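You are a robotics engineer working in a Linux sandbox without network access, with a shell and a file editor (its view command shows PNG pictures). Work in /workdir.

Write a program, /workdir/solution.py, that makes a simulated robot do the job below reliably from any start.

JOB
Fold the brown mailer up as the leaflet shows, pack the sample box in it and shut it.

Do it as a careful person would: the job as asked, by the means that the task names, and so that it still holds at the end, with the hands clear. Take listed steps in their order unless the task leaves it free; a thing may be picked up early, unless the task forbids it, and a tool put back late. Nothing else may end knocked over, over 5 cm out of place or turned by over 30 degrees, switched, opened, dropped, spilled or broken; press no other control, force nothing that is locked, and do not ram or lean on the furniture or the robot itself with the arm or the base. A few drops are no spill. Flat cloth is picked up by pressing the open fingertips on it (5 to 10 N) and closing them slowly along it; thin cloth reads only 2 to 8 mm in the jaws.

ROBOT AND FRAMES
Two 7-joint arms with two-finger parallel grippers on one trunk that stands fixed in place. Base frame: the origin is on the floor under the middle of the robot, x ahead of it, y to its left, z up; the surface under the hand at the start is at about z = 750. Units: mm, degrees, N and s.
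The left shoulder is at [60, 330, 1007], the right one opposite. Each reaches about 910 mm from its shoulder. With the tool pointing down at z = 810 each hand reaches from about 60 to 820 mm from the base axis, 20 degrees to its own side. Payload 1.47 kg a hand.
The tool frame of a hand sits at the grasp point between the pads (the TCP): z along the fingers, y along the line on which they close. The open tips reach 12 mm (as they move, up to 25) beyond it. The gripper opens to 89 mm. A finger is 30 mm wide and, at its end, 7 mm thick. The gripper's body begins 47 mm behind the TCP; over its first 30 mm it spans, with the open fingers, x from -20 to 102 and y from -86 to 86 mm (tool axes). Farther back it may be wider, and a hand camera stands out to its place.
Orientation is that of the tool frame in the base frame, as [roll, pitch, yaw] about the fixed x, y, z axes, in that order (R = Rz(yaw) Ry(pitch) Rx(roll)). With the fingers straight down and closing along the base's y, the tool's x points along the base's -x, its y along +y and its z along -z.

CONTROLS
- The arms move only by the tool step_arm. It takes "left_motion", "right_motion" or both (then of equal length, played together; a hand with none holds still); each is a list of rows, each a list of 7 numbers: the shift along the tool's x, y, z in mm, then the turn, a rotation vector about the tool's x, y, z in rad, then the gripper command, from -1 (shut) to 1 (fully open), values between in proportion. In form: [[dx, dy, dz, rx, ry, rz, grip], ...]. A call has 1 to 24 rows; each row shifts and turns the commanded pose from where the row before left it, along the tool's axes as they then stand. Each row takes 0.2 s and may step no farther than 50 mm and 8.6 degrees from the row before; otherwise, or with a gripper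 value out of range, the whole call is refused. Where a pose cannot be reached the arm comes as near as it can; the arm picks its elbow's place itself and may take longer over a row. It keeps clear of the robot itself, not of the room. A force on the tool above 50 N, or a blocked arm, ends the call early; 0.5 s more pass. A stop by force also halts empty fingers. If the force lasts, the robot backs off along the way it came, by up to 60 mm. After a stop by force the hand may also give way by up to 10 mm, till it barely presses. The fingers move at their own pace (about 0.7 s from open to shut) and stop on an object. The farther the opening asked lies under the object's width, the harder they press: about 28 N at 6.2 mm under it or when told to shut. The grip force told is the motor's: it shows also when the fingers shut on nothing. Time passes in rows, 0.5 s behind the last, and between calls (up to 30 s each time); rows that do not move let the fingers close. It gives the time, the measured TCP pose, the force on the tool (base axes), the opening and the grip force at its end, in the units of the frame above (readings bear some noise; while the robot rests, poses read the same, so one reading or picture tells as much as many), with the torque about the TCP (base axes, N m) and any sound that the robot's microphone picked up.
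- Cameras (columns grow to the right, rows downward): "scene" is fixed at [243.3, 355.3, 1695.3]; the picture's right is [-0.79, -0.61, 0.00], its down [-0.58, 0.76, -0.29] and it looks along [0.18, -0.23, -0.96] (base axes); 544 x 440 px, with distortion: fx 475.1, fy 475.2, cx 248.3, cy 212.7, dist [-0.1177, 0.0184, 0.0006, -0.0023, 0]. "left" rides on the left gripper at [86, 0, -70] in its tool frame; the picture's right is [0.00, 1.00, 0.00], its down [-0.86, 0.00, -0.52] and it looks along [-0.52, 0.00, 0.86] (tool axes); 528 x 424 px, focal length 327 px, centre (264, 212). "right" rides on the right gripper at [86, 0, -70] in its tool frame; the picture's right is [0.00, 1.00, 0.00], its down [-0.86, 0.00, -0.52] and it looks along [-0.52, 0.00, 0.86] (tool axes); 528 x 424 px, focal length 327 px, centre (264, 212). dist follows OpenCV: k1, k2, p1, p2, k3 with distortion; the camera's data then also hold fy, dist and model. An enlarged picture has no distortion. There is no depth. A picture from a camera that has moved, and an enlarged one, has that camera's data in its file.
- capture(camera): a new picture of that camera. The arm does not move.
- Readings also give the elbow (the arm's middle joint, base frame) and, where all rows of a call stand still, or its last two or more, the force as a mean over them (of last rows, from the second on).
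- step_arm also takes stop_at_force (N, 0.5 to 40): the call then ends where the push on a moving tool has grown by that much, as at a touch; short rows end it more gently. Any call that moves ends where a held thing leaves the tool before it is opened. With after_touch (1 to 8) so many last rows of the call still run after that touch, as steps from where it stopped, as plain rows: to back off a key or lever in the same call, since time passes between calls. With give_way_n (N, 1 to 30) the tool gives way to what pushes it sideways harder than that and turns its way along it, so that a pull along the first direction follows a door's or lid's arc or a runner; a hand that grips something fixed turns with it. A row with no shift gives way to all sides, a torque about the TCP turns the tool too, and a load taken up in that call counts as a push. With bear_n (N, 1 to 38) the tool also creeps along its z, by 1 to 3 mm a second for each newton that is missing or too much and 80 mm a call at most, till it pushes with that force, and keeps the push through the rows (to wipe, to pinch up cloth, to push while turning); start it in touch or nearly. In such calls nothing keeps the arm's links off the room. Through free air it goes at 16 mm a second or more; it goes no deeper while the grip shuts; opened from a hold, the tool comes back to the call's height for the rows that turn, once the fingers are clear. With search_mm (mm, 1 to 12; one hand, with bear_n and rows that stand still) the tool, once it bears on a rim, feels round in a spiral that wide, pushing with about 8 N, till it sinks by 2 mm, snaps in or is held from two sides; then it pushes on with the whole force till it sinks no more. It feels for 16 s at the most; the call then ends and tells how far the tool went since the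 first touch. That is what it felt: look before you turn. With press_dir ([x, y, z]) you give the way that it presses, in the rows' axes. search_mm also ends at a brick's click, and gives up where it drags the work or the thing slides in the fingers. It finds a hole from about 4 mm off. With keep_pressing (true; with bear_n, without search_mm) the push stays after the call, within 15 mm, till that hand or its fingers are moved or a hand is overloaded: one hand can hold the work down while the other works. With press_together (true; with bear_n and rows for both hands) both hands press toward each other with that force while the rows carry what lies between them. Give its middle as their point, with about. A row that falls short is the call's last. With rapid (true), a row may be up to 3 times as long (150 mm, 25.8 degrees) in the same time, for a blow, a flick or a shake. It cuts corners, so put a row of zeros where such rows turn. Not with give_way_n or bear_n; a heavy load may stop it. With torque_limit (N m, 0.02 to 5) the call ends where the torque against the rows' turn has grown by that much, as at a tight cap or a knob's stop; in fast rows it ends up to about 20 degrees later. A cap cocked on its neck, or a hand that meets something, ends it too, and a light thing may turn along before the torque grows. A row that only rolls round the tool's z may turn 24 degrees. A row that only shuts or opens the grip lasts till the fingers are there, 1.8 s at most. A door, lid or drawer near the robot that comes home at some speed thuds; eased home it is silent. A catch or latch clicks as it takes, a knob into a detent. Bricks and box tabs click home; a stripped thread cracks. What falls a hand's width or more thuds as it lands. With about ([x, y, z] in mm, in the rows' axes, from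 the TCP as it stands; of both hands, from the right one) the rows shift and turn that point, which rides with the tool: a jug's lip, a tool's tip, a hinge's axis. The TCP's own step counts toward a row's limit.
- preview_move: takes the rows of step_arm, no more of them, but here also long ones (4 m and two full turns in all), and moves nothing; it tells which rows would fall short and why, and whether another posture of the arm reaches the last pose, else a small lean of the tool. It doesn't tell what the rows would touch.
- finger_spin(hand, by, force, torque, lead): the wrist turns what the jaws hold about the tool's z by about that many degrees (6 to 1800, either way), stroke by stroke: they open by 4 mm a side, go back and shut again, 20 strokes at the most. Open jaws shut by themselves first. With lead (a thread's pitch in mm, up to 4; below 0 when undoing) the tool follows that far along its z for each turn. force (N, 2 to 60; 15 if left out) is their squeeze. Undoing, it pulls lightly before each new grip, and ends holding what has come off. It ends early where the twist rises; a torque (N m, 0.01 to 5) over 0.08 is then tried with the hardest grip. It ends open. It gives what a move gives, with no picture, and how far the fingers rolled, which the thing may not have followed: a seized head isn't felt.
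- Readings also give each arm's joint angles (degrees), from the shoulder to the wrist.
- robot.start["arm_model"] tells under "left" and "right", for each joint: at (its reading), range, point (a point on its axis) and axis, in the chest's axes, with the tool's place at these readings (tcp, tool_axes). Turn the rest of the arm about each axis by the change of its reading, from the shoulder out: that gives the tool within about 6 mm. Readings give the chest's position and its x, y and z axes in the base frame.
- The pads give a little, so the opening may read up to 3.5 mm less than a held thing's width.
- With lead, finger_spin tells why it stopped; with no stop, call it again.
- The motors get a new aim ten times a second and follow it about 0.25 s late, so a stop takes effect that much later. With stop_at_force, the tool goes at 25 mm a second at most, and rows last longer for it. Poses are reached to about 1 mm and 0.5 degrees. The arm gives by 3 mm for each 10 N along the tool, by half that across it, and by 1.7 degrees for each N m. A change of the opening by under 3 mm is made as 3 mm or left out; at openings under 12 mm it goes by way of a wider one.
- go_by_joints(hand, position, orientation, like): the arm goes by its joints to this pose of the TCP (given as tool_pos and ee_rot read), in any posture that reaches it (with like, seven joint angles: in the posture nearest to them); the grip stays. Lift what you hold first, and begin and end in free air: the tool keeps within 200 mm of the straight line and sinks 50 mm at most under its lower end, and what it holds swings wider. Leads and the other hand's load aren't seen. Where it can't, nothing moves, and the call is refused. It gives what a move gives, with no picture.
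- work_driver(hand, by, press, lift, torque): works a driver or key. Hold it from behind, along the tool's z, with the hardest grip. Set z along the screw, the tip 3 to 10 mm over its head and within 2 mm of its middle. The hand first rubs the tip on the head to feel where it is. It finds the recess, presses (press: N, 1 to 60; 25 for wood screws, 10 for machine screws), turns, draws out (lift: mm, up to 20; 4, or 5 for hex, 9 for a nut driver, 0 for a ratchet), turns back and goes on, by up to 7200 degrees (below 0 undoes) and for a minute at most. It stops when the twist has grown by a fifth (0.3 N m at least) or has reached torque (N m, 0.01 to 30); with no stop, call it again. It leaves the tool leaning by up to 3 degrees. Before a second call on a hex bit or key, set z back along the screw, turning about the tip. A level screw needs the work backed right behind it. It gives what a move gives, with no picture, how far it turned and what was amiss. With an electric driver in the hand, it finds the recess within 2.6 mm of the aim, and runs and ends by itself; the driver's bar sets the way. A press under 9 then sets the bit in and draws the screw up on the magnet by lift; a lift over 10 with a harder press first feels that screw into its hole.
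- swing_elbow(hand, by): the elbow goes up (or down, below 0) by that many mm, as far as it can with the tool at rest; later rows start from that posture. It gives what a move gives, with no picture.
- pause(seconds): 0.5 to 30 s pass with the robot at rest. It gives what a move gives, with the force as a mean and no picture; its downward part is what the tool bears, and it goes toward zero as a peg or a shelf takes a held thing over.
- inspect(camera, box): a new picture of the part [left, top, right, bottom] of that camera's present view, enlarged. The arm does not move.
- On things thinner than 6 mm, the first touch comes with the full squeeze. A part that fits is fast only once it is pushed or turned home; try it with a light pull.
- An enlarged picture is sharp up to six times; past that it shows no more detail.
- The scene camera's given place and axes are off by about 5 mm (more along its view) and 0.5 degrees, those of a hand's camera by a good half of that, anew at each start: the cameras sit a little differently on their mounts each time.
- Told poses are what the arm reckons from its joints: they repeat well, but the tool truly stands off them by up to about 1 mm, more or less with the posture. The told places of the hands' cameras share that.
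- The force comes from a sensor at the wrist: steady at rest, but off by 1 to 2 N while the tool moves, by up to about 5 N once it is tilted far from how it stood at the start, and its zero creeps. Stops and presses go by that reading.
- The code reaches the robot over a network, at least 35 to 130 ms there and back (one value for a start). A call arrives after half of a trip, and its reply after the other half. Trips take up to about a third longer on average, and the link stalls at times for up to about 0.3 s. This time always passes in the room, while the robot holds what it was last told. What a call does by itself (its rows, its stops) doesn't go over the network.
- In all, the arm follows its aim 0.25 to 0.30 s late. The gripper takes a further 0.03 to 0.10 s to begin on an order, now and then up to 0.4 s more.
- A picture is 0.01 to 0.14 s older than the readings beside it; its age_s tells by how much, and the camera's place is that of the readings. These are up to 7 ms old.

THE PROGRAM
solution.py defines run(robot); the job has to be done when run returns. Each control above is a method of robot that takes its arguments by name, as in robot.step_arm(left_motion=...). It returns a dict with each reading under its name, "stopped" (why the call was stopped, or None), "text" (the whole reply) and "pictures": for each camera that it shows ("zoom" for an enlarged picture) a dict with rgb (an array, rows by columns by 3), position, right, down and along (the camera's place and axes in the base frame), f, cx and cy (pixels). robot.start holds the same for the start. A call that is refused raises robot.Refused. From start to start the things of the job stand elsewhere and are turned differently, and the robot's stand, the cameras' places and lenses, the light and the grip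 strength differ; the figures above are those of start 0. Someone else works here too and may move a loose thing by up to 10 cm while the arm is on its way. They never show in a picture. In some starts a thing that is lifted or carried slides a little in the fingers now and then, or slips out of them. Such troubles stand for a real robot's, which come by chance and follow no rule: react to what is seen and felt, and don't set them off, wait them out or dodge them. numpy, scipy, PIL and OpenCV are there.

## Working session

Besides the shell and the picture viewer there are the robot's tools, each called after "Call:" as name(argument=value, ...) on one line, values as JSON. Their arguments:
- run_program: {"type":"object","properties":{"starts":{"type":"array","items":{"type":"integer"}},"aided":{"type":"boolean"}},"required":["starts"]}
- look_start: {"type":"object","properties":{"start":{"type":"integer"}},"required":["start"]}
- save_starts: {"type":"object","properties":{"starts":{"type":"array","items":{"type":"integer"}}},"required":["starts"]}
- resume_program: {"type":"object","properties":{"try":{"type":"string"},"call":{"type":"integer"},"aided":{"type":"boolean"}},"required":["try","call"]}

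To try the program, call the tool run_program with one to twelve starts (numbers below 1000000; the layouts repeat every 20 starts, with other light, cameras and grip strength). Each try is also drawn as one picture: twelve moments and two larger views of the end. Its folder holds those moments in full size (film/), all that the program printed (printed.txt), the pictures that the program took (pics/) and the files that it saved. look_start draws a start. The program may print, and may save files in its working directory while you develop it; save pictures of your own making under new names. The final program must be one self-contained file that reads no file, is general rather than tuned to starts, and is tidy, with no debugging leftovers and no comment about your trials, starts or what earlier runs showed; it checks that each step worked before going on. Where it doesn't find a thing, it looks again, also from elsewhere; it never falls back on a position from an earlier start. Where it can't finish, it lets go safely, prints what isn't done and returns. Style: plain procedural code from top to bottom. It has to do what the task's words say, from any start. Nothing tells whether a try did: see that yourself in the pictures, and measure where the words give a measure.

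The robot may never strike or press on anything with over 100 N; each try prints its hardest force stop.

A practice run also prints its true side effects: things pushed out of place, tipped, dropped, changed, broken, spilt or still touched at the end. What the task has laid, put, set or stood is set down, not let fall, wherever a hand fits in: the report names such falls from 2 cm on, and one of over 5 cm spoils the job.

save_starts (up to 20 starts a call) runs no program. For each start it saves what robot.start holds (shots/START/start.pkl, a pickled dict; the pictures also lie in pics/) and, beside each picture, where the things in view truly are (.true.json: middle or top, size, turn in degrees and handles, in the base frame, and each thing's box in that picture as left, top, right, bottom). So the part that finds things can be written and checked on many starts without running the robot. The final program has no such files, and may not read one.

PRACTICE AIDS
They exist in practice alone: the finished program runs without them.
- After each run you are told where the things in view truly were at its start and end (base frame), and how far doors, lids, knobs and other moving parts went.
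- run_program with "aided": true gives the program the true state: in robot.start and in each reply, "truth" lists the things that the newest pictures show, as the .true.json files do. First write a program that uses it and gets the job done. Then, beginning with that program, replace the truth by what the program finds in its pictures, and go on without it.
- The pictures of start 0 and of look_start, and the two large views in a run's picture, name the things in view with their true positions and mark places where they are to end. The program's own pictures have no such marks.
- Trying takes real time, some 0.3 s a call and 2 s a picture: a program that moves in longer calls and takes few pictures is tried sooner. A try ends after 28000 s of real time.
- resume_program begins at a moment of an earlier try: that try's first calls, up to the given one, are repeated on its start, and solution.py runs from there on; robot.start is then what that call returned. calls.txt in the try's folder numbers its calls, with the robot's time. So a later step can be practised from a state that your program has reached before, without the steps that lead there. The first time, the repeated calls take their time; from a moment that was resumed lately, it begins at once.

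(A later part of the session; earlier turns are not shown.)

Call:
run_program(starts=[80,81,82,83,84,85,86,87], aided=true)

```text
start 80: the program ran to its end; ended at 1521 s after 652 calls; force stops 0; side effects: none; picture: runs/079_start80/film.png
truly, at the start (base frame, mm): brown mailer middle [398.0, 281.0, 751.0], turned -93.0 degrees; sample box middle [438.0, -57.0, 763.0], turned -109.0 degrees; brown mailer inside top [402.0, 281.0, 753.0], turned -93.0 degrees; brown mailer left inner wall middle [408.0, 465.0, 751.0], turned to 0.0 degrees (shut 90.0, open 0.0); brown mailer left wall top middle [406.0, 436.0, 751.0], turned to 0.0 degrees (shut 90.0, open 0.0); brown mailer left outer wall middle [405.0, 406.0, 751.0], turned to -0.0 degrees (shut 90.0, open 0.0); brown mailer left front ear middle [323.0, 405.0, 751.0], turned to -0.0 degrees (shut 90.0, open 0.0); brown mailer left back ear middle [486.0, 396.0, 751.0], turned to 0.0 degrees (shut 90.0, open 0.0); brown mailer right inner wall middle [389.0, 97.0, 751.0], turned to 0.0 degrees (shut 90.0, open 0.0); brown mailer right wall top middle [390.0, 127.0, 751.0], turned to 0.0 degrees (shut 90.0, open 0.0); brown mailer right outer wall middle [392.0, 156.0, 751.0], turned to -0.0 degrees (shut 90.0, open 0.0); brown mailer right back ear middle [474.0, 157.0, 751.0], turned to 0.0 degrees (shut 90.0, open 0.0); brown mailer right front ear middle [310.0, 166.0, 751.0], turned to -0.0 degrees (shut 90.0, open 0.0); brown mailer left lid wing middle [569.0, 379.0, 751.0], turned to 0.0 degrees (shut 90.0, open 0.0); brown mailer front wall middle [316.0, 286.0, 751.0], turned to 0.0 degrees (shut 90.0, open 0.0); brown mailer back wall middle [481.0, 277.0, 751.0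], turned to -0.0 degrees (shut 90.0, open 0.0)
truly, at the end (base frame, mm): brown mailer left wall top middle [394.0, 90.0, 805.0], turned to 89.5 degrees (shut 90.0, open 0.0); brown mailer right wall top middle [402.0, -100.0, 805.0], turned to 88.6 degrees (shut 90.0, open 0.0); brown mailer left outer wall middle [394.0, 93.0, 778.0], turned to 89.5 degrees (shut 90.0, open 0.0); brown mailer left lid wing middle [395.0, 80.0, 783.0], turned to 96.4 degrees (shut 90.0, open 0.0); brown mailer right lid wing middle [402.0, -90.0, 783.0], turned to 97.3 degrees (shut 90.0, open 0.0); brown mailer right outer wall middle [402.0, -104.0, 778.0], turned to 89.5 degrees (shut 90.0, open 0.0); brown mailer left inner wall middle [395.0, 86.0, 779.0], turned to 89.8 degrees (shut 90.0, open 0.0); brown mailer right inner wall middle [402.0, -97.0, 779.0], turned to 90.7 degrees (shut 90.0, open 0.0); brown mailer lid middle [399.0, -5.0, 802.0], turned to 91.2 degrees (shut 90.0, open 0.0); brown mailer front wall middle [341.0, -7.0, 778.0], turned to 89.3 degrees (shut 90.0, open 0.0); brown mailer tuck flap middle [344.0, -7.0, 777.0], turned to 88.3 degrees (shut 90.0, open 0.0); brown mailer back wall middle [454.0, -3.0, 778.0], turned to 91.2 degrees (shut 90.0, open 0.0)
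truly, parts that move: brown mailer left inner wall turns from 90 (shut) to 0 (open) degrees: 0 at the start, 0 to 103.9 on the way, 89.8 at the end; brown mailer left wall top turns from 90 (shut) to 0 (open) degrees: 0 at the start, -0.8 to 98.6 on the way, 89.5 at the end; brown mailer left outer wall turns from 90 (shut) to 0 (open) degrees: -0 at the start, -0 to 90.6 on the way, 89.5 at the end; brown mailer left front ear turns from 90 (shut) to 0 (open) degrees: -0 at the start, -61.6 to 162.7 on the way, 89.6 at the end; brown mailer left back ear turns from 90 (shut) to 0 (open) degrees: 0 at the start, -56.9 to 161.3 on the way, 89.5 at the end; brown mailer right inner wall turns from 90 (shut) to 0 (open) degrees: 0 at the start, 0 to 106.8 on the way, 90.7 at the end; brown mailer right wall top turns from 90 (shut) to 0 (open) degrees: 0 at the start, -0.6 to 98.6 on the way, 88.6 at the end; brown mailer right outer wall turns from 90 (shut) to 0 (open) degrees: -0 at the start, -0 to 90.6 on the way, 89.5 at the end
The mailer is folded, packed and shut.

start 81: the program ran to its end; ended at 1392 s after 626 calls; force stops 0; side effects: none; picture: runs/079_start81/film.png
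truly, at the start (base frame, mm): brown mailer middle [370.0, 182.0, 751.0], turned -87.0 degrees; sample box middle [372.0, -116.0, 763.0], turned 73.0 degrees; brown mailer inside top [374.0, 183.0, 753.0], turned -87.0 degrees; brown mailer right inner wall middle [380.0, -2.0, 751.0], turned to 0.0 degrees (shut 90.0, open 0.0); brown mailer left outer wall middle [364.0, 307.0, 751.0], turned to -0.0 degrees (shut 90.0, open 0.0); brown mailer right wall top middle [378.0, 28.0, 751.0], turned to 0.0 degrees (shut 90.0, open 0.0); brown mailer left wall top middle [362.0, 337.0, 751.0], turned to 0.0 degrees (shut 90.0, open 0.0); brown mailer left back ear middle [446.0, 306.0, 751.0], turned to 0.0 degrees (shut 90.0, open 0.0); brown mailer back wall middle [453.0, 187.0, 751.0], turned to -0.0 degrees (shut 90.0, open 0.0); brown mailer right outer wall middle [377.0, 58.0, 751.0], turned to -0.0 degrees (shut 90.0, open 0.0); brown mailer left front ear middle [282.0, 298.0, 751.0], turned to -0.0 degrees (shut 90.0, open 0.0); brown mailer left inner wall middle [361.0, 366.0, 751.0], turned to 0.0 degrees (shut 90.0, open 0.0); brown mailer front wall middle [288.0, 178.0, 751.0], turned to 0.0 degrees (shut 90.0, open 0.0); brown mailer right back ear middle [458.0, 67.0, 751.0], turned to 0.0 degrees (shut 90.0, open 0.0); brown mailer right front ear middle [295.0, 59.0, 751.0], turned to -0.0 degrees (shut 90.0, open 0.0); brown mailer left lid wing middle [530.0, 297.0, 751.0], turned to 0.0 degrees (shut 90.0, open 0.0)
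truly, at the end (base frame, mm): brown mailer left wall top middle [417.0, 91.0, 805.0], turned to 88.7 degrees (shut 90.0, open 0.0); brown mailer right wall top middle [434.0, -99.0, 805.0], turned to 86.1 degrees (shut 90.0, open 0.0); brown mailer left outer wall middle [416.0, 94.0, 778.0], turned to 89.5 degrees (shut 90.0, open 0.0); brown mailer left lid wing middle [418.0, 81.0, 783.0], turned to 94.9 degrees (shut 90.0, open 0.0); brown mailer right lid wing middle [433.0, -88.0, 783.0], turned to 97.5 degrees (shut 90.0, open 0.0); brown mailer right outer wall middle [434.0, -102.0, 778.0], turned to 89.5 degrees (shut 90.0, open 0.0); brown mailer left inner wall middle [417.0, 87.0, 779.0], turned to 90.5 degrees (shut 90.0, open 0.0); brown mailer right inner wall middle [433.0, -95.0, 779.0], turned to 93.1 degrees (shut 90.0, open 0.0); brown mailer lid middle [426.0, -4.0, 802.0], turned to 91.2 degrees (shut 90.0, open 0.0); brown mailer front wall middle [369.0, -9.0, 778.0], turned to 89.3 degrees (shut 90.0, open 0.0); brown mailer tuck flap middle [372.0, -9.0, 777.0], turned to 88.3 degrees (shut 90.0, open 0.0); brown mailer back wall middle [481.0, 1.0, 778.0], turned to 91.2 degrees (shut 90.0, open 0.0)
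truly, parts that move: brown mailer right inner wall turns from 90 (shut) to 0 (open) degrees: 0 at the start, 0 to 109.8 on the way, 93.1 at the end; brown mailer left outer wall turns from 90 (shut) to 0 (open) degrees: -0 at the start, -0.1 to 90.7 on the way, 89.5 at the end; brown mailer right wall top turns from 90 (shut) to 0 (open) degrees: 0 at the start, -0.6 to 99 on the way, 86.1 at the end; brown mailer left wall top turns from 90 (shut) to 0 (open) degrees: 0 at the start, -0.8 to 98.5 on the way, 88.7 at the end; brown mailer left back ear turns from 90 (shut) to 0 (open) degrees: 0 at the start, -51.2 to 157.9 on the way, 89.5 at the end; brown mailer back wall turns from 90 (shut) to 0 (open) degrees: -0 at the start, -0 to 153.8 on the way, 91.2 at the end; brown mailer right outer wall turns from 90 (shut) to 0 (open) degrees: -0 at the start, -0 to 90.6 on the way, 89.5 at the end; brown mailer left front ear turns from 90 (shut) to 0 (open) degrees: -0 at the start, -63.4 to 166 on the way, 89.5 at the end
The mailer is folded, packed and shut.

start 82: the program ran to its end; ended at 1426 s after 637 calls; force stops 0; side effects: none; picture: runs/079_start82/film.png
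truly, at the start (base frame, mm): brown mailer middle [349.0, 30.0, 751.0], turned -91.0 degrees; sample box middle [508.0, -224.0, 763.0], turned 160.0 degrees; brown mailer inside top [353.0, 30.0, 753.0], turned -91.0 degrees; brown mailer right inner wall middle [347.0, -155.0, 751.0], turned to 0.0 degrees (shut 90.0, open 0.0); brown mailer right back ear middle [430.0, -91.0, 751.0], turned to 0.0 degrees (shut 90.0, open 0.0); brown mailer right wall top middle [348.0, -125.0, 751.0], turned to 0.0 degrees (shut 90.0, open 0.0); brown mailer right outer wall middle [348.0, -95.0, 751.0], turned to -0.0 degrees (shut 90.0, open 0.0); brown mailer right lid wing middle [514.0, -78.0, 751.0], turned to 0.0 degrees (shut 90.0, open 0.0); brown mailer right front ear middle [266.0, -89.0, 751.0], turned to -0.0 degrees (shut 90.0, open 0.0); brown mailer left outer wall middle [350.0, 155.0, 751.0], turned to -0.0 degrees (shut 90.0, open 0.0); brown mailer left back ear middle [432.0, 149.0, 751.0], turned to 0.0 degrees (shut 90.0, open 0.0); brown mailer left wall top middle [351.0, 185.0, 751.0], turned to 0.0 degrees (shut 90.0, open 0.0); brown mailer back wall middle [432.0, 29.0, 751.0], turned to -0.0 degrees (shut 90.0, open 0.0); brown mailer left inner wall middle [351.0, 214.0, 751.0], turned to 0.0 degrees (shut 90.0, open 0.0); brown mailer left front ear middle [268.0, 150.0, 751.0], turned to -0.0 degrees (shut 90.0, open 0.0); brown mailer lid middle [514.0, 28.0, 751.0], turned to -0.0 degrees (shut 90.0, open 0.0)
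truly, at the end (base frame, mm): brown mailer left wall top middle [390.0, 95.0, 805.0], turned to 88.1 degrees (shut 90.0, open 0.0); brown mailer right wall top middle [392.0, -96.0, 805.0], turned to 89.5 degrees (shut 90.0, open 0.0); brown mailer left outer wall middle [390.0, 98.0, 778.0], turned to 89.5 degrees (shut 90.0, open 0.0); brown mailer left lid wing middle [390.0, 84.0, 783.0], turned to 96.6 degrees (shut 90.0, open 0.0); brown mailer left inner wall middle [390.0, 91.0, 779.0], turned to 91.1 degrees (shut 90.0, open 0.0); brown mailer right outer wall middle [392.0, -99.0, 778.0], turned to 89.5 degrees (shut 90.0, open 0.0); brown mailer right lid wing middle [392.0, -86.0, 783.0], turned to 96.5 degrees (shut 90.0, open 0.0); brown mailer right inner wall middle [392.0, -92.0, 779.0], turned to 89.7 degrees (shut 90.0, open 0.0); brown mailer lid middle [392.0, -1.0, 802.0], turned to 91.2 degrees (shut 90.0, open 0.0); brown mailer front wall middle [334.0, -1.0, 778.0], turned to 89.3 degrees (shut 90.0, open 0.0); brown mailer tuck flap middle [337.0, -1.0, 777.0], turned to 88.3 degrees (shut 90.0, open 0.0); brown mailer back wall middle [447.0, 0.0, 778.0], turned to 91.2 degrees (shut 90.0, open 0.0)
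truly, parts that move: brown mailer right inner wall turns from 90 (shut) to 0 (open) degrees: 0 at the start, 0 to 107 on the way, 89.7 at the end; brown mailer right back ear turns from 90 (shut) to 0 (open) degrees: 0 at the start, -55.6 to 160.3 on the way, 89.5 at the end; brown mailer right wall top turns from 90 (shut) to 0 (open) degrees: 0 at the start, -0.8 to 98.8 on the way, 89.5 at the end; brown mailer right outer wall turns from 90 (shut) to 0 (open) degrees: -0 at the start, -0 to 90.5 on the way, 89.5 at the end; brown mailer right lid wing turns from 90 (shut) to 0 (open) degrees: 0 at the start, 0 to 161 on the way, 96.5 at the end; brown mailer right front ear turns from 90 (shut) to 0 (open) degrees: -0 at the start, -65.9 to 161.5 on the way, 89.5 at the end; brown mailer left outer wall turns from 90 (shut) to 0 (open) degrees: -0 at the start, -0 to 90.5 on the way, 89.5 at the end; brown mailer left back ear turns from 90 (shut) to 0 (open) degrees: 0 at the start, -55.6 to 161.3 on the way, 89.5 at the end
The mailer is folded, packed and shut.

start 83: the program ran to its end; ended at 1408 s after 636 calls; force stops 0; side effects: none; picture: runs/079_start83/film.png
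truly, at the start (base frame, mm): brown mailer middle [466.0, 36.0, 751.0], turned -64.0 degrees; sample box middle [401.0, -293.0, 763.0], turned -13.0 degrees; brown mailer inside top [469.0, 37.0, 753.0], turned -64.0 degrees; brown mailer left outer wall middle [411.0, 148.0, 751.0], turned to -0.0 degrees (shut 90.0, open 0.0); brown mailer left back ear middle [487.0, 179.0, 751.0], turned to 0.0 degrees (shut 90.0, open 0.0); brown mailer left wall top middle [398.0, 175.0, 751.0], turned to 0.0 degrees (shut 90.0, open 0.0); brown mailer back wall middle [541.0, 72.0, 751.0], turned to -0.0 degrees (shut 90.0, open 0.0); brown mailer left front ear middle [340.0, 108.0, 751.0], turned to -0.0 degrees (shut 90.0, open 0.0); brown mailer left inner wall middle [386.0, 202.0, 751.0], turned to 0.0 degrees (shut 90.0, open 0.0); brown mailer front wall middle [391.0, 0.0, 751.0], turned to 0.0 degrees (shut 90.0, open 0.0); brown mailer left lid wing middle [569.0, 203.0, 751.0], turned to 0.0 degrees (shut 90.0, open 0.0); brown mailer lid middle [614.0, 107.0, 751.0], turned to -0.0 degrees (shut 90.0, open 0.0); brown mailer right outer wall middle [520.0, -77.0, 751.0], turned to -0.0 degrees (shut 90.0, open 0.0); brown mailer right back ear middle [591.0, -37.0, 751.0], turned to 0.0 degrees (shut 90.0, open 0.0); brown mailer right front ear middle [444.0, -107.0, 751.0], turned to -0.0 degrees (shut 90.0, open 0.0); brown mailer right wall top middle [533.0, -104.0, 751.0], turned to 0.0 degrees (shut 90.0, open 0.0)
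truly, at the end (base frame, mm): brown mailer left wall top middle [441.0, 96.0, 805.0], turned to 87.9 degrees (shut 90.0, open 0.0); brown mailer right wall top middle [443.0, -95.0, 805.0], turned to 88.3 degrees (shut 90.0, open 0.0); brown mailer left outer wall middle [441.0, 99.0, 778.0], turned to 89.5 degrees (shut 90.0, open 0.0); brown mailer left lid wing middle [441.0, 86.0, 783.0], turned to 95.8 degrees (shut 90.0, open 0.0); brown mailer right outer wall middle [443.0, -98.0, 778.0], turned to 89.5 degrees (shut 90.0, open 0.0); brown mailer right lid wing middle [442.0, -84.0, 783.0], turned to 97.2 degrees (shut 90.0, open 0.0); brown mailer left inner wall middle [441.0, 92.0, 779.0], turned to 91.3 degrees (shut 90.0, open 0.0); brown mailer right inner wall middle [442.0, -91.0, 779.0], turned to 91.0 degrees (shut 90.0, open 0.0); brown mailer lid middle [442.0, 1.0, 802.0], turned to 91.3 degrees (shut 90.0, open 0.0); brown mailer front wall middle [385.0, 0.0, 778.0], turned to 89.3 degrees (shut 90.0, open 0.0); brown mailer tuck flap middle [388.0, 0.0, 777.0], turned to 88.2 degrees (shut 90.0, open 0.0); brown mailer back wall middle [498.0, 1.0, 778.0], turned to 91.1 degrees (shut 90.0, open 0.0)
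truly, parts that move: brown mailer left outer wall turns from 90 (shut) to 0 (open) degrees: -0 at the start, -0 to 90.5 on the way, 89.5 at the end; brown mailer left back ear turns from 90 (shut) to 0 (open) degrees: 0 at the start, -57.3 to 162.7 on the way, 89.5 at the end; brown mailer left wall top turns from 90 (shut) to 0 (open) degrees: 0 at the start, -0.7 to 98.5 on the way, 87.9 at the end; brown mailer back wall turns from 90 (shut) to 0 (open) degrees: -0 at the start, -0 to 155.6 on the way, 91.1 at the end; brown mailer left front ear turns from 90 (shut) to 0 (open) degrees: -0 at the start, -57.2 to 160.4 on the way, 89.5 at the end; brown mailer left inner wall turns from 90 (shut) to 0 (open) degrees: 0 at the start, 0 to 109.5 on the way, 91.3 at the end; brown mailer front wall turns from 90 (shut) to 0 (open) degrees: 0 at the start, 0 to 154.3 on the way, 89.3 at the end; brown mailer left lid wing turns from 90 (shut) to 0 (open) degrees: 0 at the start, 0 to 160.4 on the way, 95.8 at the end
The mailer is folded, packed and shut.

start 84: the program ran to its end; ended at 1522 s after 663 calls; force stops 0; side effects: none; picture: runs/079_start84/film.png
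truly, at the start (base frame, mm): brown mailer middle [469.0, 116.0, 751.0], turned -60.0 degrees; sample box middle [531.0, -179.0, 763.0], turned 111.0 degrees; brown mailer inside top [473.0, 118.0, 753.0], turned -60.0 degrees; brown mailer right inner wall middle [561.0, -43.0, 751.0], turned to 0.0 degrees (shut 90.0, open 0.0); brown mailer left outer wall middle [407.0, 225.0, 751.0], turned to -0.0 degrees (shut 90.0, open 0.0); brown mailer left back ear middle [481.0, 261.0, 751.0], turned to 0.0 degrees (shut 90.0, open 0.0); brown mailer left wall top middle [392.0, 251.0, 751.0], turned to 0.0 degrees (shut 90.0, open 0.0); brown mailer back wall middle [542.0, 158.0, 751.0], turned to -0.0 degrees (shut 90.0, open 0.0); brown mailer left inner wall middle [378.0, 276.0, 751.0], turned to 0.0 degrees (shut 90.0, open 0.0); brown mailer right wall top middle [546.0, -18.0, 751.0], turned to 0.0 degrees (shut 90.0, open 0.0); brown mailer left front ear middle [339.0, 179.0, 751.0], turned to -0.0 degrees (shut 90.0, open 0.0); brown mailer left lid wing middle [560.0, 291.0, 751.0], turned to 0.0 degrees (shut 90.0, open 0.0); brown mailer front wall middle [398.0, 75.0, 751.0], turned to 0.0 degrees (shut 90.0, open 0.0); brown mailer lid middle [612.0, 198.0, 751.0], turned to -0.0 degrees (shut 90.0, open 0.0); brown mailer right front ear middle [458.0, -28.0, 751.0], turned to -0.0 degrees (shut 90.0, open 0.0); brown mailer right outer wall middle [532.0, 8.0, 751.0], turned to -0.0 degrees (shut 90.0, open 0.0)
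truly, at the end (base frame, mm): brown mailer left wall top middle [429.0, 94.0, 805.0], turned to 88.2 degrees (shut 90.0, open 0.0); brown mailer right wall top middle [431.0, -97.0, 805.0], turned to 87.3 degrees (shut 90.0, open 0.0); brown mailer left outer wall middle [429.0, 97.0, 778.0], turned to 89.5 degrees (shut 90.0, open 0.0); brown mailer left lid wing middle [429.0, 83.0, 783.0], turned to 96.2 degrees (shut 90.0, open 0.0); brown mailer right outer wall middle [431.0, -100.0, 778.0], turned to 89.5 degrees (shut 90.0, open 0.0); brown mailer right lid wing middle [431.0, -86.0, 783.0], turned to 97.4 degrees (shut 90.0, open 0.0); brown mailer left inner wall middle [429.0, 90.0, 779.0], turned to 91.1 degrees (shut 90.0, open 0.0); brown mailer right inner wall middle [431.0, -93.0, 779.0], turned to 91.9 degrees (shut 90.0, open 0.0); brown mailer lid middle [430.0, -1.0, 802.0], turned to 91.2 degrees (shut 90.0, open 0.0); brown mailer front wall middle [373.0, -2.0, 778.0], turned to 89.3 degrees (shut 90.0, open 0.0); brown mailer tuck flap middle [376.0, -2.0, 777.0], turned to 88.3 degrees (shut 90.0, open 0.0); brown mailer back wall middle [486.0, -1.0, 778.0], turned to 91.2 degrees (shut 90.0, open 0.0)
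truly, parts that move: brown mailer right inner wall turns from 90 (shut) to 0 (open) degrees: 0 at the start, 0 to 107.4 on the way, 91.9 at the end; brown mailer left outer wall turns from 90 (shut) to 0 (open) degrees: -0 at the start, -0 to 90.6 on the way, 89.5 at the end; brown mailer left back ear turns from 90 (shut) to 0 (open) degrees: 0 at the start, -50.7 to 161.3 on the way, 89.5 at the end; brown mailer left wall top turns from 90 (shut) to 0 (open) degrees: 0 at the start, -0.7 to 98.8 on the way, 88.2 at the end; brown mailer back wall turns from 90 (shut) to 0 (open) degrees: -0 at the start, -0 to 153.7 on the way, 91.2 at the end; brown mailer left inner wall turns from 90 (shut) to 0 (open) degrees: 0 at the start, 0 to 108.5 on the way, 91.1 at the end; brown mailer right wall top turns from 90 (shut) to 0 (open) degrees: 0 at the start, -0.7 to 98.9 on the way, 87.3 at the end; brown mailer left front ear turns from 90 (shut) to 0 (open) degrees: -0 at the start, -65.6 to 163.1 on the way, 89.5 at the end
The mailer is folded, packed and shut.

start 85: the program ran to its end; ended at 1522 s after 676 calls; force stops 0; side effects: none; picture: runs/079_start85/film.png
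truly, at the start (base frame, mm): brown mailer middle [377.0, 111.0, 751.0], turned -19.0 degrees; sample box middle [356.0, -122.0, 763.0], turned -164.0 degrees; brown mailer inside top [378.0, 114.0, 753.0], turned -19.0 degrees; brown mailer lid middle [430.0, 266.0, 751.0], turned to -0.0 degrees (shut 90.0, open 0.0); brown mailer back wall middle [404.0, 189.0, 751.0], turned to -0.0 degrees (shut 90.0, open 0.0); brown mailer left lid wing middle [330.0, 302.0, 751.0], turned to 0.0 degrees (shut 90.0, open 0.0); brown mailer left back ear middle [290.0, 226.0, 751.0], turned to 0.0 degrees (shut 90.0, open 0.0); brown mailer tuck flap middle [455.0, 340.0, 751.0], turned to -0.0 degrees (shut 90.0, open 0.0); brown mailer right lid wing middle [531.0, 234.0, 751.0], turned to 0.0 degrees (shut 90.0, open 0.0); brown mailer right back ear middle [517.0, 150.0, 751.0], turned to 0.0 degrees (shut 90.0, open 0.0); brown mailer left outer wall middle [259.0, 151.0, 751.0], turned to -0.0 degrees (shut 90.0, open 0.0); brown mailer right front ear middle [464.0, -5.0, 751.0], turned to -0.0 degrees (shut 90.0, open 0.0); brown mailer left wall top middle [230.0, 160.0, 751.0], turned to -0.0 degrees (shut 90.0, open 0.0); brown mailer front wall middle [350.0, 32.0, 751.0], turned to 0.0 degrees (shut 90.0, open 0.0); brown mailer right outer wall middle [495.0, 71.0, 751.0], turned to -0.0 degrees (shut 90.0, open 0.0); brown mailer left inner wall middle [203.0, 170.0, 751.0], turned to -0.0 degrees (shut 90.0, open 0.0)
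truly, at the end (base frame, mm): brown mailer left wall top middle [377.0, 94.0, 805.0], turned to 89.4 degrees (shut 90.0, open 0.0); brown mailer right wall top middle [376.0, -96.0, 805.0], turned to 89.4 degrees (shut 90.0, open 0.0); brown mailer left outer wall middle [377.0, 98.0, 778.0], turned to 89.5 degrees (shut 90.0, open 0.0); brown mailer left lid wing middle [377.0, 84.0, 783.0], turned to 97.7 degrees (shut 90.0, open 0.0); brown mailer right outer wall middle [376.0, -99.0, 778.0], turned to 89.5 degrees (shut 90.0, open 0.0); brown mailer right lid wing middle [376.0, -86.0, 783.0], turned to 96.6 degrees (shut 90.0, open 0.0); brown mailer left inner wall middle [377.0, 91.0, 779.0], turned to 89.8 degrees (shut 90.0, open 0.0); brown mailer right inner wall middle [376.0, -92.0, 779.0], turned to 89.8 degrees (shut 90.0, open 0.0); brown mailer lid middle [377.0, -1.0, 802.0], turned to 91.3 degrees (shut 90.0, open 0.0); brown mailer front wall middle [320.0, 0.0, 778.0], turned to 89.3 degrees (shut 90.0, open 0.0); brown mailer tuck flap middle [323.0, 0.0, 777.0], turned to 88.2 degrees (shut 90.0, open 0.0); brown mailer back wall middle [432.0, -1.0, 778.0], turned to 91.1 degrees (shut 90.0, open 0.0)
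truly, parts that move: brown mailer lid turns from 90 (shut) to 0 (open) degrees: -0 at the start, -63.6 to 91.3 on the way, 91.3 at the end; brown mailer back wall turns from 90 (shut) to 0 (open) degrees: -0 at the start, -0 to 158.1 on the way, 91.1 at the end; brown mailer left lid wing turns from 90 (shut) to 0 (open) degrees: 0 at the start, 0 to 163.5 on the way, 97.7 at the end; brown mailer left back ear turns from 90 (shut) to 0 (open) degrees: 0 at the start, -65.3 to 162.1 on the way, 89.5 at the end; brown mailer tuck flap turns from 90 (shut) to 0 (open) degrees: -0 at the start, -0.1 to 110.9 on the way, 88.2 at the end; brown mailer right lid wing turns from 90 (shut) to 0 (open) degrees: 0 at the start, 0 to 161.6 on the way, 96.6 at the end; brown mailer right back ear turns from 90 (shut) to 0 (open) degrees: 0 at the start, -65.3 to 158.7 on the way, 89.5 at the end; brown mailer left outer wall turns from 90 (shut) to 0 (open) degrees: -0 at the start, -0 to 90.7 on the way, 89.5 at the end
The mailer is folded, packed and shut.

start 86: the program ran to its end; ended at 1523 s after 678 calls; force stops 0; side effects: none; picture: runs/079_start86/film.png
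truly, at the start (base frame, mm): brown mailer middle [360.0, 218.0, 751.0], turned -51.0 degrees; sample box middle [530.0, -97.0, 763.0], turned -57.0 degrees; brown mailer inside top [363.0, 221.0, 753.0], turned -51.0 degrees; brown mailer right inner wall middle [475.0, 74.0, 751.0], turned to 0.0 degrees (shut 90.0, open 0.0); brown mailer right wall top middle [457.0, 97.0, 751.0], turned to 0.0 degrees (shut 90.0, open 0.0); brown mailer right front ear middle [371.0, 74.0, 751.0], turned to -0.0 degrees (shut 90.0, open 0.0); brown mailer left lid wing middle [424.0, 404.0, 751.0], turned to 0.0 degrees (shut 90.0, open 0.0); brown mailer right outer wall middle [438.0, 120.0, 751.0], turned to -0.0 degrees (shut 90.0, open 0.0); brown mailer left back ear middle [350.0, 363.0, 751.0], turned to 0.0 degrees (shut 90.0, open 0.0); brown mailer tuck flap middle [550.0, 369.0, 751.0], turned to -0.0 degrees (shut 90.0, open 0.0); brown mailer lid middle [489.0, 321.0, 751.0], turned to -0.0 degrees (shut 90.0, open 0.0); brown mailer right back ear middle [499.0, 175.0, 751.0], turned to 0.0 degrees (shut 90.0, open 0.0); brown mailer back wall middle [425.0, 270.0, 751.0], turned to -0.0 degrees (shut 90.0, open 0.0); brown mailer left wall top middle [264.0, 339.0, 751.0], turned to 0.0 degrees (shut 90.0, open 0.0); brown mailer left outer wall middle [282.0, 316.0, 751.0], turned to -0.0 degrees (shut 90.0, open 0.0); brown mailer left inner wall middle [246.0, 362.0, 751.0], turned to 0.0 degrees (shut 90.0, open 0.0)
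truly, at the end (base frame, mm): brown mailer left wall top middle [359.0, 96.0, 805.0], turned to 87.3 degrees (shut 90.0, open 0.0); brown mailer right wall top middle [360.0, -95.0, 805.0], turned to 89.0 degrees (shut 90.0, open 0.0); brown mailer left outer wall middle [359.0, 99.0, 778.0], turned to 89.5 degrees (shut 90.0, open 0.0); brown mailer left lid wing middle [359.0, 86.0, 783.0], turned to 95.4 degrees (shut 90.0, open 0.0); brown mailer right outer wall middle [360.0, -98.0, 778.0], turned to 89.5 degrees (shut 90.0, open 0.0); brown mailer left inner wall middle [359.0, 92.0, 779.0], turned to 91.9 degrees (shut 90.0, open 0.0); brown mailer right lid wing middle [360.0, -84.0, 783.0], turned to 96.8 degrees (shut 90.0, open 0.0); brown mailer right inner wall middle [360.0, -91.0, 779.0], turned to 90.3 degrees (shut 90.0, open 0.0); brown mailer lid middle [360.0, 1.0, 802.0], turned to 91.3 degrees (shut 90.0, open 0.0); brown mailer front wall middle [303.0, 0.0, 778.0], turned to 89.3 degrees (shut 90.0, open 0.0); brown mailer tuck flap middle [306.0, 0.0, 777.0], turned to 88.2 degrees (shut 90.0, open 0.0); brown mailer back wall middle [415.0, 1.0, 778.0], turned to 91.1 degrees (shut 90.0, open 0.0)
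truly, parts that move: brown mailer right inner wall turns from 90 (shut) to 0 (open) degrees: 0 at the start, 0 to 107.2 on the way, 90.3 at the end; brown mailer right wall top turns from 90 (shut) to 0 (open) degrees: 0 at the start, -0.8 to 98.9 on the way, 89 at the end; brown mailer right front ear turns from 90 (shut) to 0 (open) degrees: -0 at the start, -61 to 164.2 on the way, 89.5 at the end; brown mailer left lid wing turns from 90 (shut) to 0 (open) degrees: 0 at the start, 0 to 160.6 on the way, 95.4 at the end; brown mailer right outer wall turns from 90 (shut) to 0 (open) degrees: -0 at the start, -0 to 90.7 on the way, 89.5 at the end; brown mailer left back ear turns from 90 (shut) to 0 (open) degrees: 0 at the start, -60.1 to 160.3 on the way, 89.5 at the end; brown mailer tuck flap turns from 90 (shut) to 0 (open) degrees: -0 at the start, -0 to 112.3 on the way, 88.2 at the end; brown mailer lid turns from 90 (shut) to 0 (open) degrees: -0 at the start, -64.4 to 91.3 on the way, 91.3 at the end
The mailer is folded, packed and shut.

start 87: the program ran to its end; ended at 1432 s after 657 calls; force stops 0; side effects: none; picture: runs/079_start87/film.png
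truly, at the start (base frame, mm): brown mailer middle [503.0, 19.0, 751.0], turned -44.0 degrees; sample box middle [392.0, -195.0, 763.0], turned -42.0 degrees; brown mailer inside top [506.0, 22.0, 753.0], turned -44.0 degrees; brown mailer left back ear middle [475.0, 161.0, 751.0], turned to 0.0 degrees (shut 90.0, open 0.0); brown mailer left wall top middle [393.0, 128.0, 751.0], turned to 0.0 degrees (shut 90.0, open 0.0); brown mailer left outer wall middle [414.0, 107.0, 751.0], turned to -0.0 degrees (shut 90.0, open 0.0); brown mailer left inner wall middle [372.0, 148.0, 751.0], turned to 0.0 degrees (shut 90.0, open 0.0); brown mailer left lid wing middle [544.0, 212.0, 751.0], turned to 0.0 degrees (shut 90.0, open 0.0); brown mailer left front ear middle [361.0, 45.0, 751.0], turned to -0.0 degrees (shut 90.0, open 0.0); brown mailer back wall middle [562.0, 79.0, 751.0], turned to -0.0 degrees (shut 90.0, open 0.0); brown mailer lid middle [619.0, 137.0, 751.0], turned to -0.0 degrees (shut 90.0, open 0.0); brown mailer right front ear middle [532.0, -123.0, 751.0], turned to -0.0 degrees (shut 90.0, open 0.0); brown mailer front wall middle [445.0, -40.0, 751.0], turned to 0.0 degrees (shut 90.0, open 0.0); brown mailer tuck flap middle [673.0, 192.0, 751.0], turned to -0.0 degrees (shut 90.0, open 0.0); brown mailer right outer wall middle [593.0, -68.0, 751.0], turned to -0.0 degrees (shut 90.0, open 0.0); brown mailer right wall top middle [614.0, -89.0, 751.0], turned to 0.0 degrees (shut 90.0, open 0.0)
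truly, at the end (base frame, mm): brown mailer left wall top middle [435.0, 94.0, 805.0], turned to 87.3 degrees (shut 90.0, open 0.0); brown mailer right wall top middle [444.0, -96.0, 805.0], turned to 87.9 degrees (shut 90.0, open 0.0); brown mailer left outer wall middle [435.0, 98.0, 778.0], turned to 89.5 degrees (shut 90.0, open 0.0); brown mailer left lid wing middle [436.0, 85.0, 783.0], turned to 94.8 degrees (shut 90.0, open 0.0); brown mailer right lid wing middle [444.0, -85.0, 783.0], turned to 97.4 degrees (shut 90.0, open 0.0); brown mailer right outer wall middle [444.0, -99.0, 778.0], turned to 89.5 degrees (shut 90.0, open 0.0); brown mailer left inner wall middle [436.0, 91.0, 779.0], turned to 91.9 degrees (shut 90.0, open 0.0); brown mailer right inner wall middle [444.0, -92.0, 779.0], turned to 91.3 degrees (shut 90.0, open 0.0); brown mailer lid middle [440.0, -1.0, 802.0], turned to 91.2 degrees (shut 90.0, open 0.0); brown mailer front wall middle [383.0, -3.0, 778.0], turned to 89.3 degrees (shut 90.0, open 0.0); brown mailer tuck flap middle [386.0, -3.0, 777.0], turned to 88.3 degrees (shut 90.0, open 0.0); brown mailer back wall middle [496.0, 2.0, 778.0], turned to 91.2 degrees (shut 90.0, open 0.0)
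truly, parts that move: brown mailer left back ear turns from 90 (shut) to 0 (open) degrees: 0 at the start, -61 to 158.9 on the way, 89.5 at the end; brown mailer left wall top turns from 90 (shut) to 0 (open) degrees: 0 at the start, -0.8 to 98.7 on the way, 87.3 at the end; brown mailer left outer wall turns from 90 (shut) to 0 (open) degrees: -0 at the start, -0 to 90.5 on the way, 89.5 at the end; brown mailer left inner wall turns from 90 (shut) to 0 (open) degrees: 0 at the start, 0 to 107.9 on the way, 91.9 at the end; brown mailer left lid wing turns from 90 (shut) to 0 (open) degrees: 0 at the start, 0 to 158.8 on the way, 94.8 at the end; brown mailer left front ear turns from 90 (shut) to 0 (open) degrees: -0 at the start, -63.2 to 164.1 on the way, 89.5 at the end; brown mailer back wall turns from 90 (shut) to 0 (open) degrees: -0 at the start, -0 to 156.7 on the way, 91.2 at the end; brown mailer lid turns from 90 (shut) to 0 (open) degrees: -0 at the start, -63.8 to 91.2 on the way, 91.2 at the end
The mailer is folded, packed and shut.
```

```bash
cd /workdir && dev/sum && n=$(ls -d runs/* | tail -1 | sed 's/_start.*//') && grep -h " rolled\| narrow" ${n}_*/log.txt | sed 's/ d-\?[0-9]*,[^|]*|/ /; s/[lr][FB]E=[-0-9]* \?//g' | cut -c1-110 | grep rolled
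```

```text
== runs/079_start80 strokes 1; repeats: 
1505s Lid=86/91 T=89 
== runs/079_start81 strokes 1; repeats: 
1376s Lid=91/91 T=88 
== runs/079_start82 strokes 1; repeats: 
1410s Lid=85/91 T=89 
== runs/079_start83 strokes 1; repeats: 
1393s Lid=85/91 T=89 
== runs/079_start84 strokes 2; repeats: 
1506s Lid=85/91 T=88 
== runs/079_start85 strokes 2; repeats: 
1507s Lid=86/91 T=90 
== runs/079_start86 strokes 2; repeats: 
1506s Lid=91/91 T=90 
== runs/079_start87 strokes 1; repeats: 
1416s Lid=93/91 T=90 
925s rolled 30.4 F=91 B=88 lO=90 lW=98 lI=55 |L0.8,1.0,-0.6 R-1.4,-2.3,26.8
1073s rolled 30.8 F=91 B=88 lO=90 lW=89 lI=90 rO=90 rW=99 rI=56 |L-1.8,-0.9,22.6 R-0.1,0.3,1.6
844s rolled 30.4 F=91 B=88 lO=91 lW=98 lI=56 |L-0.1,5.2,5.2 R0.4,-0.6,20.8
971s rolled 28.8 F=91 B=89 lO=90 lW=89 lI=90 rO=91 rW=99 rI=57 |L-0.4,1.6,25.7 R0.5,-1.3,2.8
851s rolled 30.0 F=91 B=88 lO=90 lW=98 lI=57 |L0.0,-0.8,1.1 R-0.4,0.4,24.2
992s rolled 30.8 F=91 B=88 lO=90 lW=88 lI=91 rO=90 rW=99 rI=55 |L-1.6,1.8,25.6 R0.5,-0.2,0.6
845s rolled 28.5 F=91 B=88 lO=90 lW=98 lI=58 |L0.6,0.1,1.5 R-0.8,-1.3,23.3
988s rolled 30.4 F=91 B=88 lO=90 lW=88 lI=91 rO=90 rW=98 rI=56 |L-0.8,0.6,23.6 R0.9,-3.7,4.4
942s rolled 30.4 F=91 B=88 lO=91 lW=99 lI=55 |L-0.9,1.5,3.7 R-1.9,-1.3,23.8
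1083s rolled 29.6 F=91 B=88 lO=90 lW=88 lI=91 rO=91 rW=99 rI=56 |L-2.4,1.9,23.5 R0.5,-3.2,4.8
951s rolled 30.8 F=91 B=88 lO=90 lW=98 lI=56 |L0.9,0.3,-0.0 R-0.7,0.6,23.4
1088s rolled 30.4 F=91 B=88 lO=90 lW=89 lI=90 rO=91 rW=99 rI=56 |L-1.0,-1.2,22.8 R-0.4,0.2,2.5
950s rolled 30.0 F=91 B=88 lO=90 lW=98 lI=58 |L0.6,-1.4,1.5 R-0.9,-1.6,28.3
1091s rolled 30.8 F=91 B=88 lO=90 lW=87 lI=92 rO=91 rW=99 rI=54 |L-0.4,1.9,27.4 R0.0,-3.8,4.3
858s rolled 30.4 F=91 B=88 lO=90 lW=99 lI=56 |L-0.2,-0.6,2.1 R-0.4,-1.0,23.2
1004s rolled 29.6 F=91 B=88 lO=90 lW=87 lI=92 rO=90 rW=99 rI=56 |L-0.8,1.2,26.1
```

```bash
cd /workdir && dev/final bak/final_ok.py && ls pics | head -20; ls runs/079_start87 runs/079_start87/film; ls runs/00*/pics | grep -i zoom | head
```

```text
1238 bak/final_ok.py
a.png
b.png
blank.png
m.png
m0.png
m1.png
s0.png
runs/079_start87:
calls.txt
film
film.png
joints.txt
log.txt
look01.pkl
look02.pkl
look03.pkl
look04.pkl
look05.pkl
look06.pkl
look07.pkl
look08.pkl
look09.pkl
look10.pkl
look11.pkl
look12.pkl
look13.pkl
look14.pkl
look15.pkl
look16.pkl
look17.pkl
look18.pkl
pics
printed.txt
solution.py
state01.pkl
state02.pkl
state04.pkl
state05.pkl
state06.pkl
state07.pkl
state08.pkl
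state09.pkl
state10.pkl
state11.pkl
state12.pkl
state13.pkl
state14.pkl
state15.pkl
state16.pkl
state17.pkl
state18.pkl

runs/079_start87/film:
00_0s.png
01_39s.png
02_93s.png
03_133s.png
04_189s.png
05_296s.png
06_434s.png
07_711s.png
08_831s.png
09_970s.png
10_1242s.png
11_1432s.png
001_zoom.json
001_zoom.png
002_zoom.json
002_zoom.png
003_zoom.json
003_zoom.png
004_zoom.json
004_zoom.png
005_zoom.json
005_zoom.png
```

View /workdir/runs/079_start87/film.png

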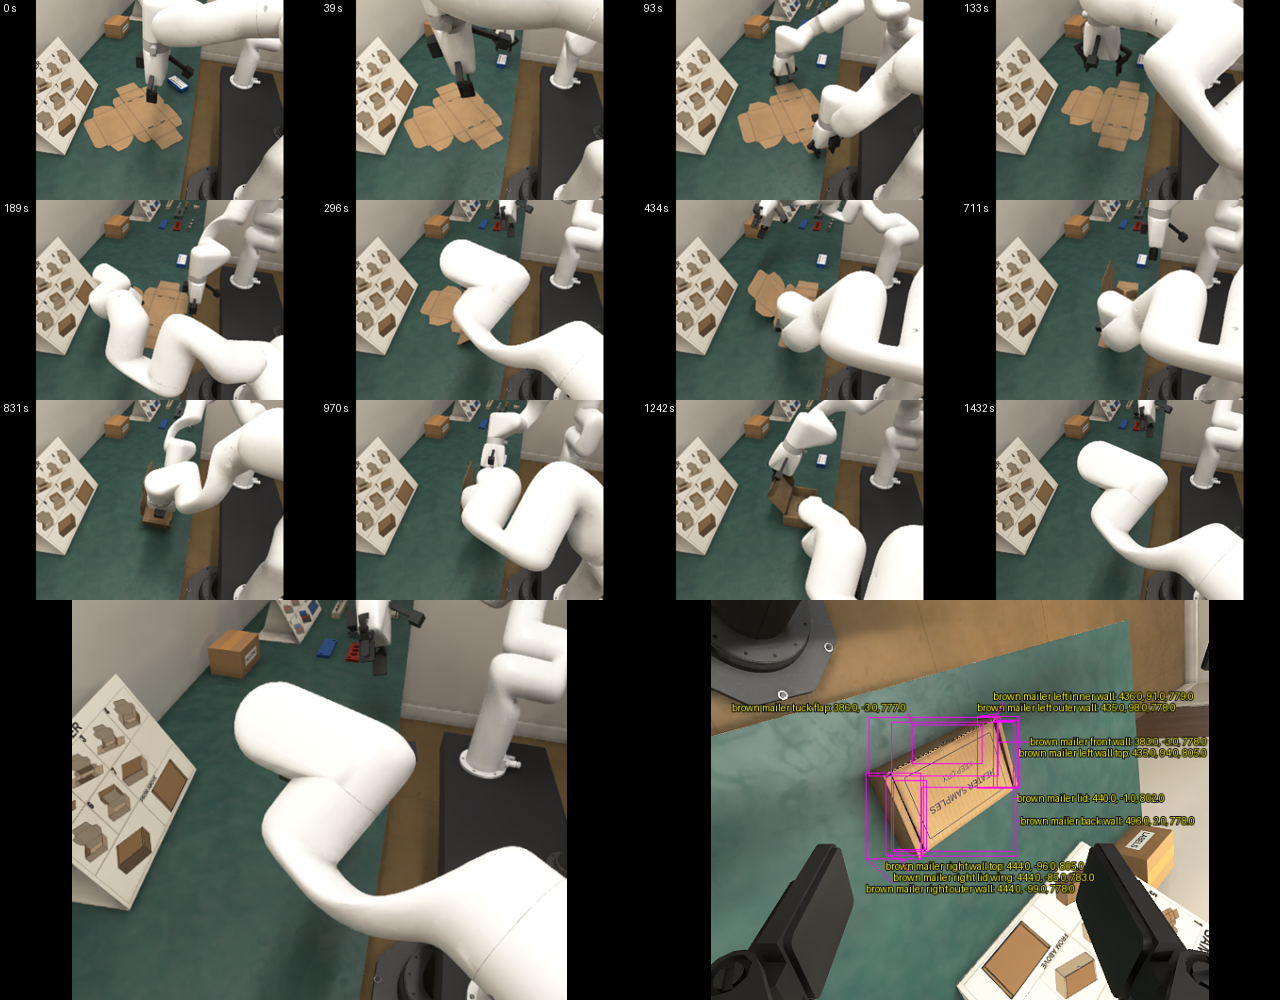

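```bash
cd /workdir && ls runs/00[0-3]*/pics/*zoom*.png | head -20; python - <<'E'
import glob,cv2,numpy as np
f=sorted(glob.glob('/workdir/runs/00[0-3]*/pics/*zoom*.png'))[:6]
ims=[cv2.resize(cv2.imread(x),(528,424)) for x in f]
while len(ims)<6: ims.append(ims[0]*0)
cv2.imwrite('/tmp/v.png',np.vstack([np.hstack(ims[:3]),np.hstack(ims[3:])]))
E
```

```text
runs/002_start3/pics/001_zoom.png
runs/002_start3/pics/002_zoom.png
runs/002_start3/pics/003_zoom.png
runs/002_start3/pics/004_zoom.png
runs/002_start3/pics/005_zoom.png
runs/003_start1/pics/003_zoom.png
runs/003_start1/pics/004_zoom.png
runs/003_start1/pics/005_zoom.png
runs/003_start1/pics/006_zoom.png
runs/003_start1/pics/007_zoom.png
runs/003_start1/pics/008_zoom.png
runs/003_start1/pics/009_zoom.png
runs/003_start1/pics/010_zoom.png
runs/003_start1/pics/011_zoom.png
runs/003_start1/pics/016_zoom.png
runs/003_start1/pics/019_zoom.png
runs/003_start1/pics/022_zoom.png
```

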